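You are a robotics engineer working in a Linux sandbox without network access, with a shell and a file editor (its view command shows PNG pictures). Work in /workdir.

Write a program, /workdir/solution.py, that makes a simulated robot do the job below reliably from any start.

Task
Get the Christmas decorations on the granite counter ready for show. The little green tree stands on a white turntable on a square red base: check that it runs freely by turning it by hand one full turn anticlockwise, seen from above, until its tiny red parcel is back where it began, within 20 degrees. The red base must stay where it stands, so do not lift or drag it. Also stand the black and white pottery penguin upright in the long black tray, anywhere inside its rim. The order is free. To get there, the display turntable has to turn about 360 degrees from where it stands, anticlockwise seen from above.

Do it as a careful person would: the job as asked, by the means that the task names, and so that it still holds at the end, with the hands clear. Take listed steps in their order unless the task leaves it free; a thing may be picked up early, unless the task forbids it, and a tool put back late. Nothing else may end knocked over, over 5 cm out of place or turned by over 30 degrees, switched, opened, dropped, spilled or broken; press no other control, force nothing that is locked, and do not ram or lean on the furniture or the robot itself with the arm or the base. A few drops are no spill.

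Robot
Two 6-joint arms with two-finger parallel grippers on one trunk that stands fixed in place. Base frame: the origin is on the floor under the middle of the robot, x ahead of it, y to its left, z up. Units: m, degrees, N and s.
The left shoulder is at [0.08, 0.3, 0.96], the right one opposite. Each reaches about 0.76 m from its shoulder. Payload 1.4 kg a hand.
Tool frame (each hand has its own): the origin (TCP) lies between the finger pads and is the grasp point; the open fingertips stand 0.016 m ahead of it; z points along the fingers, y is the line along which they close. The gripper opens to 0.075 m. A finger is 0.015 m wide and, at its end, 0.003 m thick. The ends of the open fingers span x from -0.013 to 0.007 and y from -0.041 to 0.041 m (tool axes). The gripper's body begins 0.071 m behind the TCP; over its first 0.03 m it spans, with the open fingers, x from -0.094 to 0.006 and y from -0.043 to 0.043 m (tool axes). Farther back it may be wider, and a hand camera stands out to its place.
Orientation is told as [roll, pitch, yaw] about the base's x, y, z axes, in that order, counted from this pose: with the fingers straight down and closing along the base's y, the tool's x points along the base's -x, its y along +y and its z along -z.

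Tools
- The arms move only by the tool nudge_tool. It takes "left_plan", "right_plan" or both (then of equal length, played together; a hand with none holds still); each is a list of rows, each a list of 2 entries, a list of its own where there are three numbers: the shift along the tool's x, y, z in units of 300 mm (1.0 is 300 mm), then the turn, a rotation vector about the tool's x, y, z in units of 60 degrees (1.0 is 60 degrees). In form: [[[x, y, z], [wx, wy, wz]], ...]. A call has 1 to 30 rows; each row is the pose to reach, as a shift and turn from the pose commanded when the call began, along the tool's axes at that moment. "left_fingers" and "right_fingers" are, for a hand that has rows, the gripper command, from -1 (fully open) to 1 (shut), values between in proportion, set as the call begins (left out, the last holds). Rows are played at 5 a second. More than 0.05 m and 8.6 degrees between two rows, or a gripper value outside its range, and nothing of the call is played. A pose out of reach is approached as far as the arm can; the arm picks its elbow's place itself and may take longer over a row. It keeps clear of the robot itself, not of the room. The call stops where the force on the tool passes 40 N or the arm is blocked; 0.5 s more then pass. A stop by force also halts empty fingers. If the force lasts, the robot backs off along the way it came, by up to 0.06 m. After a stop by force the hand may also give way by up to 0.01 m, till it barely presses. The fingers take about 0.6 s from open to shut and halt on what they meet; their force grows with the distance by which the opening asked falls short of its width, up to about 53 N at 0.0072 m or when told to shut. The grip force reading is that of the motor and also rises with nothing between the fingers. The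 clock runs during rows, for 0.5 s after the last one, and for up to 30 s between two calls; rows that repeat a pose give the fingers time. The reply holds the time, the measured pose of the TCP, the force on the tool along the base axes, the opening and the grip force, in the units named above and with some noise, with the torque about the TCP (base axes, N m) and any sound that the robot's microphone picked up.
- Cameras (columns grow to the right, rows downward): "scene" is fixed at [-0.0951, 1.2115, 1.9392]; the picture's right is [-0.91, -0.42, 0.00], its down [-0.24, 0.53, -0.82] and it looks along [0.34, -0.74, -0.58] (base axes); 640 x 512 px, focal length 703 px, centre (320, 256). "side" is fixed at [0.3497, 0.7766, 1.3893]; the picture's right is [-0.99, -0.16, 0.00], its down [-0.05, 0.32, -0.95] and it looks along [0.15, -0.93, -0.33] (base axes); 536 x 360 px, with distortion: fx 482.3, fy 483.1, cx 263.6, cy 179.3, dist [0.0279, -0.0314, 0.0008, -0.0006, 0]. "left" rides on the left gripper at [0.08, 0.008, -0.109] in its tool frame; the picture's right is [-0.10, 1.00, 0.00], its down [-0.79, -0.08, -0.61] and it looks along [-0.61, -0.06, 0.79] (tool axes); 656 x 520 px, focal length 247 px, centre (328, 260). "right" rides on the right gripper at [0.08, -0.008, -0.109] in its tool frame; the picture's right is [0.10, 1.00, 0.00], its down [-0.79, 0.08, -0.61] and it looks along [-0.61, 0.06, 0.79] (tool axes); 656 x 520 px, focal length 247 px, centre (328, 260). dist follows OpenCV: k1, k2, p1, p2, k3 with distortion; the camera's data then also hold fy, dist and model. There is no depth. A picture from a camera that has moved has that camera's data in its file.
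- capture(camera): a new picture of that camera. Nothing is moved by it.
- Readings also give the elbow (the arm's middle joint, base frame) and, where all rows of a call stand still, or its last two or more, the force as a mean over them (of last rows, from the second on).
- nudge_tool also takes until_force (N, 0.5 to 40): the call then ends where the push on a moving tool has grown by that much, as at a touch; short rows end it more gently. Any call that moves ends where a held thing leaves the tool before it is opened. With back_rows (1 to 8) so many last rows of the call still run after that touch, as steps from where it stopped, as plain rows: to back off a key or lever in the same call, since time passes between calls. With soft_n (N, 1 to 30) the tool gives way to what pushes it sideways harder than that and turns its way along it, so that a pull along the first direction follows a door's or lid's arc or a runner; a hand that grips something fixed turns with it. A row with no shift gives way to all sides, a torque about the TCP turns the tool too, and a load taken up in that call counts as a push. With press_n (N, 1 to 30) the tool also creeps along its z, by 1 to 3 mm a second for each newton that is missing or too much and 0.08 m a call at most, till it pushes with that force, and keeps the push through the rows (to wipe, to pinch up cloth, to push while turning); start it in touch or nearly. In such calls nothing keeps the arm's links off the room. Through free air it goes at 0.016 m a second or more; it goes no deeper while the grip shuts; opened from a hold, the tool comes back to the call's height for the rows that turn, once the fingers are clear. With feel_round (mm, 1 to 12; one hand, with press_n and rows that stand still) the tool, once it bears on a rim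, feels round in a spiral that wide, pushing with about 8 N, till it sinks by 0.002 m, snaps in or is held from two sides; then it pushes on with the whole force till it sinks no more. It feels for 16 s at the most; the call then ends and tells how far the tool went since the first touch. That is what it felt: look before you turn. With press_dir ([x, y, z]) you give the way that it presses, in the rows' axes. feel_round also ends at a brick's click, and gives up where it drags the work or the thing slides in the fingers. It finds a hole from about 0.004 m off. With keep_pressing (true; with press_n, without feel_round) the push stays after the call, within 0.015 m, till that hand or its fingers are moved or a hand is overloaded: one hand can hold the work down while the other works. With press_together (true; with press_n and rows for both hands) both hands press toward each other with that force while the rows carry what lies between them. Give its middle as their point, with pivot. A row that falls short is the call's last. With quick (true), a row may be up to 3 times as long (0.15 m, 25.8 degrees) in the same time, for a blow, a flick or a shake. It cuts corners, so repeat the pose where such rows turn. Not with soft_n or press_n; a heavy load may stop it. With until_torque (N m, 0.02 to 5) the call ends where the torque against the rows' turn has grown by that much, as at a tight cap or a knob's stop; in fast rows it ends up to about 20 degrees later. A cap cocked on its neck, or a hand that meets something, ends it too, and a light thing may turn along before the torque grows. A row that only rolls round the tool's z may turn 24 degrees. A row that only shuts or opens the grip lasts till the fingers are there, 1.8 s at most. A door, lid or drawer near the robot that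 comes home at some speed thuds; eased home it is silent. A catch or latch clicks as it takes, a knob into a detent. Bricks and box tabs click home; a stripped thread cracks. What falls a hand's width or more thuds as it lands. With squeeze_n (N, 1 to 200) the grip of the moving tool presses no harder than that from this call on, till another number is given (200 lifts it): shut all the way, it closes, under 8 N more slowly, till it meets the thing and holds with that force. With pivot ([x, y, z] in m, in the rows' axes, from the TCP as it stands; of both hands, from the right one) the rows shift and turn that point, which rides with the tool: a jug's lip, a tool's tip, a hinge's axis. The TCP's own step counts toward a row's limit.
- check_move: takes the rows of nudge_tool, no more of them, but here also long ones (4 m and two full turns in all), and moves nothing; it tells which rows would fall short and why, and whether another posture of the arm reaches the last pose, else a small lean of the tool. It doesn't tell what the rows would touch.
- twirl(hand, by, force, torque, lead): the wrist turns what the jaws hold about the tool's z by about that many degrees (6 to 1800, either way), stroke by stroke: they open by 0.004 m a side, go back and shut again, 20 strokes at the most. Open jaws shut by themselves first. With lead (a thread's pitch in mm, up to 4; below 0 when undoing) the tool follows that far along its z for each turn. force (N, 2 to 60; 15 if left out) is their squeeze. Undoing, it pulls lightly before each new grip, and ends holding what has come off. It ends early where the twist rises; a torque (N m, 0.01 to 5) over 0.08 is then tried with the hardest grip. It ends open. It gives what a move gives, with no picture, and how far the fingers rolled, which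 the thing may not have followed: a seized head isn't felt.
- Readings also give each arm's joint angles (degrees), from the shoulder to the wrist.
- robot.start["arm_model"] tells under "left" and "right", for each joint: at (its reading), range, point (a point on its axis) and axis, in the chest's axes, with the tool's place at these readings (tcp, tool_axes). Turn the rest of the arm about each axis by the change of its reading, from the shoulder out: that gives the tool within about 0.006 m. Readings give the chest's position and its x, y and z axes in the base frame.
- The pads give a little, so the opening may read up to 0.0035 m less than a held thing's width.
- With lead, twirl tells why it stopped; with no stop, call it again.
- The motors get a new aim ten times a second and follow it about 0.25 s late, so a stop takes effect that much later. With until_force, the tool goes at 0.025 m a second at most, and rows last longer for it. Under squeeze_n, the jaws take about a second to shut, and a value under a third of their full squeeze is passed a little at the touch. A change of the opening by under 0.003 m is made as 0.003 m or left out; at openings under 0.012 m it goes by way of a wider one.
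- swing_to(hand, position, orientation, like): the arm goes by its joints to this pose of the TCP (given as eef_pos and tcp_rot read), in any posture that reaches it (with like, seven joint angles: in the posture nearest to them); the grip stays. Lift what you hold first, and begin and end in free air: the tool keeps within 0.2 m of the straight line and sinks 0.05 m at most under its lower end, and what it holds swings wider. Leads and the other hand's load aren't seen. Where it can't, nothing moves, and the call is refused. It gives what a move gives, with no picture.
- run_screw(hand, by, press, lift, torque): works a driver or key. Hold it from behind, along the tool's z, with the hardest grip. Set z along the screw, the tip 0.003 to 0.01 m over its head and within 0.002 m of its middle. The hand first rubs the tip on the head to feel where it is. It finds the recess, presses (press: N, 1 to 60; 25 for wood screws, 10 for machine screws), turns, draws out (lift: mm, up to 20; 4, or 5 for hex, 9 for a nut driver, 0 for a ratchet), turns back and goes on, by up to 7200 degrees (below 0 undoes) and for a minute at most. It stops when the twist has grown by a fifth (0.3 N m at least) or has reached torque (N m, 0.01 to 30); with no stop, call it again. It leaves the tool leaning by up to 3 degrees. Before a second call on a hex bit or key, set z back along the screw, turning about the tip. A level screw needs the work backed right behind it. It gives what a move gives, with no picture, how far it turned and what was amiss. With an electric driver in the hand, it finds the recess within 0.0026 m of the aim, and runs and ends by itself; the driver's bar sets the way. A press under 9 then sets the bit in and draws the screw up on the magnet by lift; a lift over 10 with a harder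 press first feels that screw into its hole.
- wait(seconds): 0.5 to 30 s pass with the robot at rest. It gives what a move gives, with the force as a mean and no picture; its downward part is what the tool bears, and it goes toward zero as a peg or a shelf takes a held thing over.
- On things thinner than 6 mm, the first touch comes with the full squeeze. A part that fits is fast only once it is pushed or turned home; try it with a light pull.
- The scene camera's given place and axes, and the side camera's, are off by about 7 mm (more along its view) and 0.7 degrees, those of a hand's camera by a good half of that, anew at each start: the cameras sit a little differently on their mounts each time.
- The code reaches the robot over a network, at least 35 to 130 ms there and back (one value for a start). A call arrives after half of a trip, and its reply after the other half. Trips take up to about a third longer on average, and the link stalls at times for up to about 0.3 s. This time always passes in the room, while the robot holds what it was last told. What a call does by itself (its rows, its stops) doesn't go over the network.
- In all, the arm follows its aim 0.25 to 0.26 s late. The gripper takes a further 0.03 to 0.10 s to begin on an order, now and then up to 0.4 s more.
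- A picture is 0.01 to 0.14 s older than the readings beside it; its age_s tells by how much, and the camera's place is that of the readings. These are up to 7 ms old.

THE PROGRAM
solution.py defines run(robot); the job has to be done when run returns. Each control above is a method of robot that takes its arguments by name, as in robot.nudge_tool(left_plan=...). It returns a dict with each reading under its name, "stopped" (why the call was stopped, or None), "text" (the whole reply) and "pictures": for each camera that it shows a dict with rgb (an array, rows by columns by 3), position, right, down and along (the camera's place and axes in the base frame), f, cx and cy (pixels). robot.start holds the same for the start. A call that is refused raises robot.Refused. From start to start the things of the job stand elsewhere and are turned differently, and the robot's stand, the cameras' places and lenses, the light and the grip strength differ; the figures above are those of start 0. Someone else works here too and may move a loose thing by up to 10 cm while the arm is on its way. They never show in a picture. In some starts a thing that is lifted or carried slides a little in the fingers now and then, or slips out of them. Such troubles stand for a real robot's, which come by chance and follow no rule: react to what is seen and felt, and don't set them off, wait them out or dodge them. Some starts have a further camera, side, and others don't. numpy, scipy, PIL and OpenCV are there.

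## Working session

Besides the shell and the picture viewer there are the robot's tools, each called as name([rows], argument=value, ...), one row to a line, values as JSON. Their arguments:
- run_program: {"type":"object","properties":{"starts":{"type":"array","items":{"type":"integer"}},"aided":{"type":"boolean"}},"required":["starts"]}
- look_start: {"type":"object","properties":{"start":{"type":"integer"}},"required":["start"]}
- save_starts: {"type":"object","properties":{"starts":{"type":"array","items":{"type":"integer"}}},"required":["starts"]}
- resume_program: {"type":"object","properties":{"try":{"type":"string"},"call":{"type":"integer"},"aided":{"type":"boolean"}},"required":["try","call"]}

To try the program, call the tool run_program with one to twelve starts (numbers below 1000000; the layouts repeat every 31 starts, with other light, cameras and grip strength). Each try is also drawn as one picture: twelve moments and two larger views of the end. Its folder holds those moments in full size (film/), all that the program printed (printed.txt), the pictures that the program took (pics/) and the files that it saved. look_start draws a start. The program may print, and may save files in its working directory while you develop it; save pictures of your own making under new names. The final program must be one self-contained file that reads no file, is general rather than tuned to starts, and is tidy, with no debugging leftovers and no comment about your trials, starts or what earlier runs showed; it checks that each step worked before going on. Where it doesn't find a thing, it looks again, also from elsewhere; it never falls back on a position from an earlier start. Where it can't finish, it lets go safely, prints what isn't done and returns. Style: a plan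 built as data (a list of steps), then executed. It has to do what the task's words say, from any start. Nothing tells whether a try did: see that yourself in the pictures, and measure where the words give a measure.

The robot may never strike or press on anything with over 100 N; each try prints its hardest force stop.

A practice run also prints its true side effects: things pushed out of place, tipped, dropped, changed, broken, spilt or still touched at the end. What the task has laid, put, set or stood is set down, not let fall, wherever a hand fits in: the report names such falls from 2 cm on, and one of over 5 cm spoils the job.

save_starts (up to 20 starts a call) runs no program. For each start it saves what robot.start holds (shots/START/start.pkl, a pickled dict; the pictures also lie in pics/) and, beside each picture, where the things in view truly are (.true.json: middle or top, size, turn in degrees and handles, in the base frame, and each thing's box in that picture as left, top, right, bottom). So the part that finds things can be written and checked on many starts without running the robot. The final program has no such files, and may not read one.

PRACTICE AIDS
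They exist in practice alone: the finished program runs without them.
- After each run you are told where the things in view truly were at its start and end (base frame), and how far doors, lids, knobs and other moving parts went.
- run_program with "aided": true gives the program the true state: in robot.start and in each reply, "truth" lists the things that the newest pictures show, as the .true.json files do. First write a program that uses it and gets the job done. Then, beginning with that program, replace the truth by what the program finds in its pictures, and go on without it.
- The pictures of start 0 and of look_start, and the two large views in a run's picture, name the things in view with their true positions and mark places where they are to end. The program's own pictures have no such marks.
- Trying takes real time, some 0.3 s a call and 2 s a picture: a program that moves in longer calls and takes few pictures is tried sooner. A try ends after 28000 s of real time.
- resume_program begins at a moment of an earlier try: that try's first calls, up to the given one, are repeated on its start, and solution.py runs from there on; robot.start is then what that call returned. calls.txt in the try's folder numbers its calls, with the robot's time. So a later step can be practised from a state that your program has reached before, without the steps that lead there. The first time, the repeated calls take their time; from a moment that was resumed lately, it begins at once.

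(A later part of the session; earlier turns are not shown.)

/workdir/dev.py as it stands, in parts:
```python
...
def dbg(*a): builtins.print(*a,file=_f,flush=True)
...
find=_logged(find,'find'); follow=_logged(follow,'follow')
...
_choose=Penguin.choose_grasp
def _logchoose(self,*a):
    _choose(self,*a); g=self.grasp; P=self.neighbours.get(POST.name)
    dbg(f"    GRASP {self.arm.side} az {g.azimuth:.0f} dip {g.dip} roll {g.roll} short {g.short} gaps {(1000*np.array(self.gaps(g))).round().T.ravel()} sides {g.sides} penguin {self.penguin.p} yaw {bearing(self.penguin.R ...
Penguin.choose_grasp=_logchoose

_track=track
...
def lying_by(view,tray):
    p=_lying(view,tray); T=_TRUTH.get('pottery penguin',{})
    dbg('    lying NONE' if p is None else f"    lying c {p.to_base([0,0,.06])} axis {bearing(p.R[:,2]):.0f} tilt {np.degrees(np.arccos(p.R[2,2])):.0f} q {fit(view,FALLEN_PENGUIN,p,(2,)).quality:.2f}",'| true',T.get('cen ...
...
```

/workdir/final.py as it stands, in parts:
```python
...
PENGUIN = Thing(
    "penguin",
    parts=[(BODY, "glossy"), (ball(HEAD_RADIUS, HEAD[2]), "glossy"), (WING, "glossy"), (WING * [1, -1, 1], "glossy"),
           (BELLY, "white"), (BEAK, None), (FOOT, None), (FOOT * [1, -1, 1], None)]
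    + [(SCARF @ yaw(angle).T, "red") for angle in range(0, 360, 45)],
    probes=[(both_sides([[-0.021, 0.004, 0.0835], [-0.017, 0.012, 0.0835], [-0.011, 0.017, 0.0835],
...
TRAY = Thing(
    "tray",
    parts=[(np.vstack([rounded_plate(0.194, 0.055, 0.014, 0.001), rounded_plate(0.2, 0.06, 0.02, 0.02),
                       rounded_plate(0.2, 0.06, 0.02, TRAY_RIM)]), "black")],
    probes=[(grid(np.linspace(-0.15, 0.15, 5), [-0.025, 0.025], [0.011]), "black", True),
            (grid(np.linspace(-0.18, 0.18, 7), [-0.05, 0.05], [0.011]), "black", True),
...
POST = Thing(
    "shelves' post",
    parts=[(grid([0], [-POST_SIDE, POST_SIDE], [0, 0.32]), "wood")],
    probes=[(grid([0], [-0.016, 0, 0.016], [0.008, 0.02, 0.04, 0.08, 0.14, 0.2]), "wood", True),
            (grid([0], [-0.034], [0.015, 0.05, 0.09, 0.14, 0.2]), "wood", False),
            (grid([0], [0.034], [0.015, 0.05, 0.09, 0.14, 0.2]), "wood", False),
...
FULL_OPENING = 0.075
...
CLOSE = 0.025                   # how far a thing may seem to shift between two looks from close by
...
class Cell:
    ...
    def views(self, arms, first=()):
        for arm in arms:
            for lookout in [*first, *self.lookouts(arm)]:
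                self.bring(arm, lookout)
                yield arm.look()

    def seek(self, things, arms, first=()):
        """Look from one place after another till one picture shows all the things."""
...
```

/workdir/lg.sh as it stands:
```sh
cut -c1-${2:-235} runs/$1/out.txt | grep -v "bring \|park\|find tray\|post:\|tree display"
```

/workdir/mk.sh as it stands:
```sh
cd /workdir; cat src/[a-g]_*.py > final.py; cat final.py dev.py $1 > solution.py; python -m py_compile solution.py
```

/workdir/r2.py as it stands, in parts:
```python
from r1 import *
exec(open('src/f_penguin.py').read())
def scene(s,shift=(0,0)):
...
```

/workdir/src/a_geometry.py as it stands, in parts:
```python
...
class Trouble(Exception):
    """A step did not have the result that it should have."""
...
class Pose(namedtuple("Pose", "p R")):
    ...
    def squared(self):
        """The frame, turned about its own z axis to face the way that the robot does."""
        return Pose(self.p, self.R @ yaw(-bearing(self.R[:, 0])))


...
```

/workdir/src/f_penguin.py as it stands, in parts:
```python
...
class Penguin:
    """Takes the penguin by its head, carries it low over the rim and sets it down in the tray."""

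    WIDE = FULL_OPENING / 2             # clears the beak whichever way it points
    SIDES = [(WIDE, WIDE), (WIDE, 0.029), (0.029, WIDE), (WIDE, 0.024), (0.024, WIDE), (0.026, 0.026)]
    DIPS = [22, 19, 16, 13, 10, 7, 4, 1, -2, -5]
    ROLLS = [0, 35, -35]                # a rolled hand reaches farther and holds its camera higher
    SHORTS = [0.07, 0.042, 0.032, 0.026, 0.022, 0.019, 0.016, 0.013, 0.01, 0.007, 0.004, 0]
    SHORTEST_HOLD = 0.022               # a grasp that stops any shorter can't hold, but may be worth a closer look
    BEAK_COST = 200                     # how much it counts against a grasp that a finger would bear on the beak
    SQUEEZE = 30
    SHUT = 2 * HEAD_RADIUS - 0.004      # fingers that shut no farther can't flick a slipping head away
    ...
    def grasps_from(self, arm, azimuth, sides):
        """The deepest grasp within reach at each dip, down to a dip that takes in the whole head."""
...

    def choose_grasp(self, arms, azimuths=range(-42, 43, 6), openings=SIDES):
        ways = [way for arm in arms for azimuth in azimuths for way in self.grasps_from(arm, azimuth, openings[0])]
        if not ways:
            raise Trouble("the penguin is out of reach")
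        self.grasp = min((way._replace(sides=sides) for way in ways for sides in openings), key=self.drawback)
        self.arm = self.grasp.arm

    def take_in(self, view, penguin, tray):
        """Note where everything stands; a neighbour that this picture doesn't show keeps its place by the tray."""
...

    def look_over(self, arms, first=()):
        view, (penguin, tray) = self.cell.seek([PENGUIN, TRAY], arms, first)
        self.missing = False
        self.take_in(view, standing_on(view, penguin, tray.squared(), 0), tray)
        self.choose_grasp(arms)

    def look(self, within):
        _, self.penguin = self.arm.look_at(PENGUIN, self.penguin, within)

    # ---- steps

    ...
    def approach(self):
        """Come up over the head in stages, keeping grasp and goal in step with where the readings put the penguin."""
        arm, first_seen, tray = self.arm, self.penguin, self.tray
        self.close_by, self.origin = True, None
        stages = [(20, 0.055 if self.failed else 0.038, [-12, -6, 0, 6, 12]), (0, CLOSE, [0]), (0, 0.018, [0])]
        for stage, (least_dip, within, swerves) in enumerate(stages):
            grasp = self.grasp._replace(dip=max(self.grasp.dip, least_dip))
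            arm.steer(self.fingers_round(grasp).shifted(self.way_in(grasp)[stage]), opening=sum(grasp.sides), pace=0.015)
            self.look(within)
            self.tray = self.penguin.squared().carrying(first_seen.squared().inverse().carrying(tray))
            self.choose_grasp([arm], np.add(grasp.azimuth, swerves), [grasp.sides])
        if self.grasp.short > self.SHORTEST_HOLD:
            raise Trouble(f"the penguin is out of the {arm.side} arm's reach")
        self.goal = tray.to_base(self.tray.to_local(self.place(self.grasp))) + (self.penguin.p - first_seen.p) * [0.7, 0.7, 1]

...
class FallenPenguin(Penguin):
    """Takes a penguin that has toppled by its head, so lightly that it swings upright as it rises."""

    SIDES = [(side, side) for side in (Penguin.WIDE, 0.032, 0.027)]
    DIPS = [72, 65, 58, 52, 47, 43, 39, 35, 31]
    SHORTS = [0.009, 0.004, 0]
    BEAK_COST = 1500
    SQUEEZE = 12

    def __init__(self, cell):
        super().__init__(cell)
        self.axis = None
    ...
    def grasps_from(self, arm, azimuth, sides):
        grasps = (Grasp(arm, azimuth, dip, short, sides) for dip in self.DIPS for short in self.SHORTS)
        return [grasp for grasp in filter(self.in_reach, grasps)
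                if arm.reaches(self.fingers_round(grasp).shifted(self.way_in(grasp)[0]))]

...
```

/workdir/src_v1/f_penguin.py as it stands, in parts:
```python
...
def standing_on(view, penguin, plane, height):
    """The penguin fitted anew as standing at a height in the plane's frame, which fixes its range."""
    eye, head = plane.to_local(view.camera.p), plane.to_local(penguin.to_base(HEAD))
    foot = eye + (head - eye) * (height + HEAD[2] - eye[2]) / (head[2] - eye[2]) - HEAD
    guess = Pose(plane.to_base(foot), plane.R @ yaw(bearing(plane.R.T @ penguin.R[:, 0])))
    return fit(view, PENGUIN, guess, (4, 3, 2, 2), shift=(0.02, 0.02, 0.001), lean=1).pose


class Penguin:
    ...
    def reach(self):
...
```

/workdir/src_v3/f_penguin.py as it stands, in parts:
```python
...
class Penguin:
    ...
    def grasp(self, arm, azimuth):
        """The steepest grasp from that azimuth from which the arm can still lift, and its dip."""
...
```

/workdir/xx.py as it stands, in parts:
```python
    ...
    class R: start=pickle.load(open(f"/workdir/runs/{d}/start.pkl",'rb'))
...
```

View /workdir/pics/q1.png

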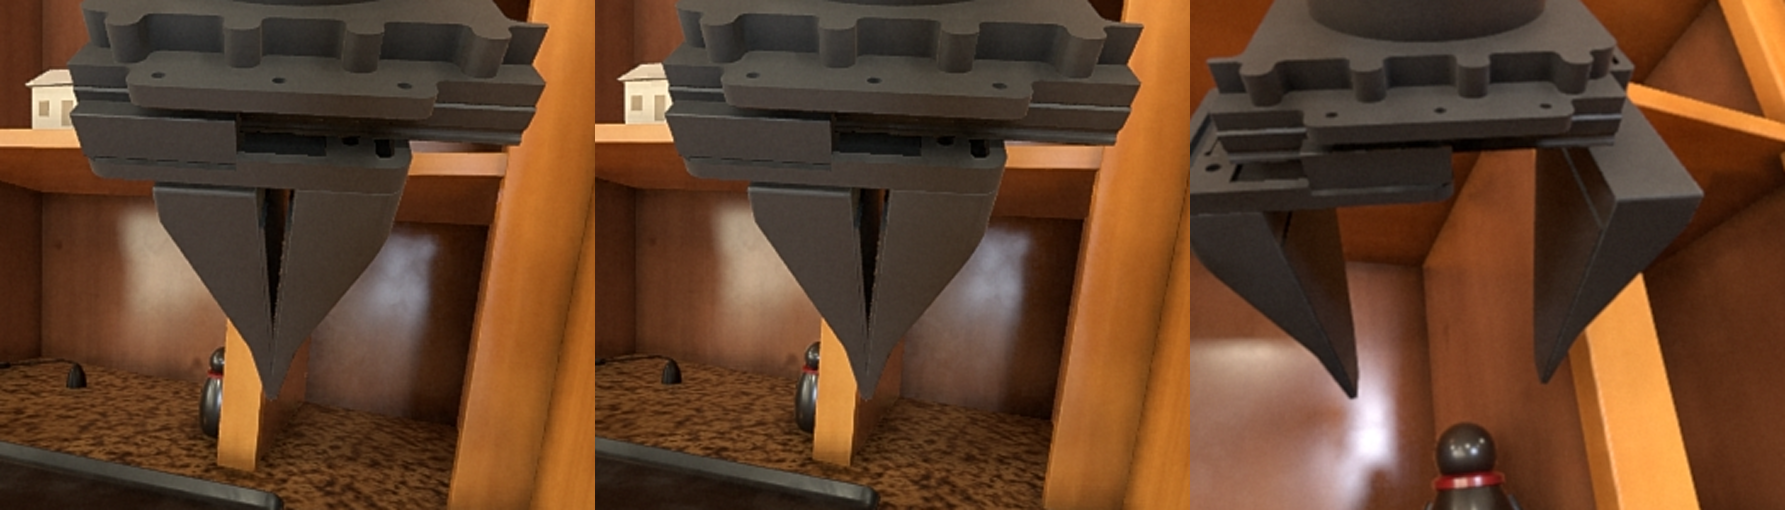

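```bash
cd /workdir && python - <<'E'
p='src/f_penguin.py'; s=open(p).read()
def rep(a,b):
    global s
    assert s.count(a)==1,a
    s=s.replace(a,b)
rep('''    def choose_grasp(self, arms, azimuths=range(-42, 43, 6), openings=SIDES):
        ways = [way for arm in arms for azimuth in azimuths for way in self.grasps_from(arm, azimuth, openings[0])]
        if not ways:
            raise Trouble("the penguin is out of reach")
        self.grasp = min((way._replace(sides=sides) for way in ways for sides in openings), key=self.drawback)
        self.arm = self.grasp.arm
''','''    def choose_grasp(self, arms, azimuths=range(-42, 43, 6), openings=SIDES):
        """Take up the best grasp within reach, and tell whether there is one."""
        ways = [way for arm in arms for azimuth in azimuths for way in self.grasps_from(arm, azimuth, openings[0])]
        if ways:
            self.grasp = min((way._replace(sides=sides) for way in ways for sides in openings), key=self.drawback)
            self.arm = self.grasp.arm
        return bool(ways)
''')
rep('''    def look_over(self, arms, first=()):
        view, (penguin, tray) = self.cell.seek([PENGUIN, TRAY], arms, first)
        self.missing = False
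        self.take_in(view, standing_on(view, penguin, tray.squared(), 0), tray)
        self.choose_grasp(arms)
''','''    def sight(self, view, tray):
        penguin = find(view, PENGUIN)
        return penguin and standing_on(view, penguin, tray.squared(), 0)

    def look_over(self, arms, first=()):
        """Look from one place after another till a picture shows the tray, and the penguin within reach."""
        for view in self.cell.views(arms, first):
            tray = find(view, TRAY)
            penguin = tray and self.sight(view, tray)
            if penguin:
                self.missing = False
                self.take_in(view, penguin, tray)
                if self.choose_grasp(arms):
                    return
        raise Trouble(f"can't find the penguin {self.STANCE} within reach")
''')
rep('''            self.choose_grasp([arm], np.add(grasp.azimuth, swerves), [grasp.sides])
        if self.grasp.short > self.SHORTEST_HOLD:
            raise Trouble(f"the penguin is out of the {arm.side} arm's reach")
''','''            if not self.choose_grasp([arm], np.add(grasp.azimuth, swerves), [grasp.sides]) or self.grasp.short > shortest:
                raise Trouble(f"the penguin is out of the {arm.side} arm's reach")
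''')
rep('''        stages = [(20, 0.055 if self.failed else 0.038, [-12, -6, 0, 6, 12]), (0, CLOSE, [0]), (0, 0.018, [0])]
        for stage, (least_dip, within, swerves) in enumerate(stages):
''','''        stages = [(20, 0.055 if self.failed else 0.038, [-12, -6, 0, 6, 12], np.inf),
                  (0, CLOSE, [0], np.inf), (0, 0.018, [0], self.SHORTEST_HOLD)]
        for stage, (least_dip, within, swerves, shortest) in enumerate(stages):
''')
rep('''    def look_over(self, arms, first=()):
        for view in self.cell.views(arms, first):
            tray = find(view, TRAY)
            penguin = tray and lying_by(view, tray)
            if penguin:
                self.axis = penguin.R[:, 2]
                self.take_in(view, penguin, tray)
                return self.choose_grasp(arms)
        raise Trouble("can't find the penguin lying by the tray either")
''','''    def sight(self, view, tray):
        penguin = lying_by(view, tray)
        self.axis = penguin and penguin.R[:, 2]
        return penguin
''')
rep('''    WIDE = FULL_OPENING / 2 ''','''    STANCE = "standing"
    WIDE = FULL_OPENING / 2 ''')
rep('''    SIDES = [(side, side) for side in (Penguin.WIDE''','''    STANCE = "lying"
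    SIDES = [(side, side) for side in (Penguin.WIDE''')
open(p,'w').write(s)
p='dev.py'; s=open(p).read()
rep('''    _choose(self,*a); g=self.grasp; P=self.neighbours.get(POST.name)
''','''    if not _choose(self,*a): dbg('    NO GRASP',self.penguin.p); return False
    g=self.grasp; P=self.neighbours.get(POST.name)
''')
rep('''.round(3))
Penguin.choose_grasp''','''.round(3))
    return True
Penguin.choose_grasp''')
open(p,'w').write(s)
E
sh mk.sh xx.py
```

```text
(no output)
```

resume_program(try="073_start262", call=72)

```text
start 262: the program ran to its end; ended at 506 s after 58 calls; force stops 0; side effects: none; picture: runs/081_start262/film.png
truly, at the start (base frame, m): display turntable middle [0.55, 0.327, 1.014], turned to 0.0 degrees (shut 0.0, open 360.0); pottery penguin middle [0.686, 0.021, 0.994], turned 72.0 degrees; black tray top [0.541, 0.051, 0.938], turned 94.0 degrees; left stocking holder middle [0.245, -0.49, 0.893], turned -90.0 degrees; turning tree display middle [0.55, 0.328, 0.959], turned -90.0 degrees; stocking loop middle [0.21, -0.491, 0.844], turned -91.0 degrees; turning display switch middle [0.545, 0.391, 0.958], slid to 0.0 (shut 0.0, open 0.01); long black tray middle [0.541, 0.051, 0.945], turned 94.0 degrees; left christmas stocking middle [0.212, -0.488, 0.558], its own corners [[0.249, -0.392, 0.457], [0.196, -0.53, 0.342], [0.167, -0.602, 0.735], [0.212, -0.488, 0.821]], 20% lying open; tall cookie tin middle [0.6, 0.573, 1.048], turned -90.0 degrees
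truly, at the end (base frame, m): display turntable middle [0.55, 0.331, 1.014], turned to 361.1 degrees (shut 0.0, open 360.0); pottery penguin middle [0.781, -0.01, 0.994], turned 70.0 degrees; black tray top [0.541, 0.051, 0.938], turned 94.0 degrees; turning tree display middle [0.55, 0.331, 0.959], turned -90.0 degrees; turning display switch middle [0.545, 0.394, 0.958], slid to 0.0 (shut 0.0, open 0.01); left stocking holder middle [0.245, -0.49, 0.893], turned -90.0 degrees; long black tray middle [0.541, 0.051, 0.945], turned 94.0 degrees; stocking loop middle [0.21, -0.491, 0.844], turned -91.0 degrees; tall cookie tin middle [0.6, 0.573, 1.048], turned -90.0 degrees; cookie tin lid middle [0.6, 0.573, 1.155], turned -90.0 degrees
truly, parts that move: display turntable turns from 0 (shut) to 360 (open) degrees: 0 at the start, 0 to 361.1 on the way, 361.1 at the end; turning display switch slides from 0 (shut) to 10 (open) mm: 0 at the start, 0 to 0 on the way, 0 at the end
Approach: the penguin is no longer where it stood.
Approach: the penguin is out of the left arm's reach.
Approach: the penguin is no longer where it stood.
Approach: the penguin is out of the left arm's reach.
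Not done: stand the penguin in the tray.
```

```bash
cd /workdir && sh lg.sh 081_start262 225 | head -36
```

```text
RESUMED 073_start262 191.5
    find penguin: [0.9043 0.0519 0.9668] tilt 1 q 0.48 l 0.16 yaw -87 head in tool [-321.7  106.5  465.4] | true None None None
    NO GRASP [0.9052 0.0502 0.9665]
    find penguin: [0.9083 0.0498 0.9504] tilt 6 q 0.74 l 1.00 yaw 16 head in tool [-226.8 -130.9  459.1] | true None None None
    GRASP left az -24 dip 1 roll 35 short 0.07 gaps [ 19.  41.  18.   8. 109.  39.] sides (0.0375, 0.0375) penguin [0.8179 0.0197 0.9688] yaw 13 place [0.5452 0.1412 0.983 ] post [-0.123 -0.066  0.002]
    find penguin: [ 0.7697 -0.011   0.8829] tilt 3 q 0.92 l 0.94 yaw -111 head in tool [-107.5  -65.6  453.7] | true None None None
    GRASP left az -30 dip 10 roll 0 short 0.007 gaps [ 19.  64.  10.   8. 102.  32.] sides (0.024, 0.0375) penguin [0.7404 0.0019 0.899 ] yaw 253 place [0.5185 0.1301 0.9104] post [-0.084 -0.063  0.001]
#10 t=259.2 approach l at [0.6489 0.0773 1.0525] dip 23 az -30 lag [-3.5 -0.7  3.1] [0.  0.5 0.4] F [-7.0, 1.0, -1.1] w 0.0618 g 0.1 el 64.8 
    find penguin: [ 0.7825 -0.0096  0.9082] tilt 3 q 0.79 l 0.71 yaw -110 head in tool [-22.8  -5.5 168.6] | true None None None
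>>> Approach: the penguin is no longer where it stood.
#12 t=265.7 withdraw/let_go l at [0.5981 0.1064 1.1084] dip 22 az -30 lag [ 3.  -2.4 -5.5] [0.1 0.7 0.2] F [4.8, -1.6, 1.1] w 0.0618 g 0.1 el 72.9 
    find penguin: [0.9346 0.0887 0.9594] tilt 2 q 0.51 l 0.16 yaw -6 head in tool [-329.7  135.1  505.3] | true None None None
    GRASP left az -6 dip -2 roll -35 short 0.042 gaps [ 10. 131.  39.   8. 181.  43.] sides (0.0375, 0.0375) penguin [0.8091 0.0391 0.9807] yaw -1 place [0.5503 0.0663 0.9798] post [-0.107 -0.092 -0.004]
    find penguin: [ 0.7677 -0.0074  0.8848] tilt 4 q 0.86 l 0.94 yaw -110 head in tool [-103.   -12.4  437.9] | true None None None
    GRASP left az -12 dip -2 roll -35 short 0.004 gaps [  9. 107.  10.   8. 189.  19.] sides (0.029, 0.0375) penguin [ 0.7675 -0.0031  0.8881] yaw 252 place [0.5398 0.0447 0.8958] post [-0.09  -0.066 -0.003]
#21 t=319.8 approach l at [0.6604 0.0559 1.0216] dip 23 az -12 lag [-4.7 -1.3  0.4] [ 0.5  0.3 -0.7] F [-5.3, 2.7, -1.0] w 0.067 g 0.0 el 68.1 
    find penguin: [ 0.7836 -0.0043  0.9088] tilt 3 q 0.91 l 0.46 yaw 64 head in tool [-17.9 -50.7 132.9] | true None None None
    GRASP left az -18 dip -5 roll -35 short 0.022 gaps [ -4.  67.  15.   8. 165.  22.] sides (0.029, 0.0375) penguin [ 0.7836 -0.0043  0.9088] yaw 64 place [0.5536 0.0701 0.9266] post [-0.09  -0.066  0.003]
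#23 t=327.9 approach l at [0.732  0.0482 1.0406] dip 3 az -18 lag [-3.1 -1.7  2.6] [0.2 0.5 0.3] F [-7.5, 2.0, 0.1] w 0.067 g 0.0 el 58.6 
    follow penguin: [ 0.7875 -0.0033  0.913 ] tilt 3 q 0.83 l 0.48 yaw 64 head in tool [ 37.  -13.1  76.2] | true None None None
    GRASP left az -18 dip -5 roll -35 short 0.026 gaps [ -8.  67.  16.   8. 164.  22.] sides (0.029, 0.0375) penguin [ 0.7875 -0.0033  0.913 ] yaw 64 place [0.5575 0.0709 0.931 ] post [-0.09  -0.066  0.002]
#25 t=332.3 approach l at [0.7642 0.0388 1.0449] dip 3 az -18 lag [-1.4 -2.2 10.5] [-0.8 -0.8  0.2] F [-0.3, 0.3, 1.3] w 0.067 g 0.1 el 31.5 
    follow penguin: [ 0.7903 -0.0031  0.916 ] tilt 3 q 0.85 l 0.53 yaw 65 head in tool [ 39.5 -11.1  44.7] | true None None None
    GRASP left az -18 dip -5 roll 0 short 0.032 gaps [-13. 116.   9.   8. 164.  22.] sides (0.029, 0.0375) penguin [ 0.7903 -0.0031  0.916 ] yaw 65 place [0.5603 0.0712 0.9325] post [-0.09  -0.066  0.002]
>>> Approach: the penguin is out of the left arm's reach.
#27 t=338.4 withdraw/let_go l at [0.7075 0.0568 1.0972] dip 4 az -18 lag [  2.6  -1.1 -10.7] [ 0.3  1.2 -0.2] F [7.3, -2.6, 1.4] w 0.067 g 0.1 el 61.2 
    find penguin: NONE | true None None None
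    find penguin: [0.8673 0.0395 0.9583] tilt 5 q 0.75 l 0.98 yaw 7 head in tool [-210.  -119.3  425.1] | true None None None
    GRASP left az -24 dip -2 roll 35 short 0.07 gaps [ 10.  34.  19.   8. 103.  42.] sides (0.0375, 0.0375) penguin [0.824  0.0227 0.9679] yaw -8 place [0.5469 0.1461 0.9819] post [-0.129 -0.069  0.003]
    find penguin: [ 0.7781 -0.0147  0.8802] tilt 2 q 0.91 l 0.87 yaw -110 head in tool [-115.   -70.8  456.9] | true None None None
    GRASP left az -36 dip 10 roll 0 short 0.013 gaps [20. 30. 10.  8. 68. 39.] sides (0.029, 0.0375) penguin [0.7405 0.0009 0.898 ] yaw 251 place [0.5164 0.1638 0.9114] post [-0.084 -0.063  0.001]
#38 t=400.5 approach l at [0.6532 0.0818 1.0649] dip 22 az -36 lag [-3.5 -1.1  1.7] [0.  0.6 0.1] F [-7.0, 1.5, -2.9] w 0.0662 g 0.1 el 59.7 
    find penguin: [ 0.7816 -0.011   0.9092] tilt 4 q 0.77 l 0.76 yaw -114 head in tool [ -9.    5.5 172.3] | true None None None
>>> Approach: the penguin is no longer where it stood.
#40 t=407.3 withdraw/let_go l at [0.604  0.1156 1.1179] dip 22 az -37 lag [ 1.3 -2.9 -8.6] [0.2 1.  0. ] F [4.8, -2.2, 2.4] w 0.0662 g 0.1 el 67.5 
    find penguin: [0.941  0.069  0.9616] tilt 1 q 0.48 l 0.17 yaw -80 head in tool [-340.2  115.9  501.7] | true None None None
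```

```bash
cd /workdir && cp -r src src_v13 && cat x3.py && sh mk.sh x3.py
```

```text
ROUNDS=3
_plan=make_plan
def make_plan(cell): return _plan(cell)[1:]
```

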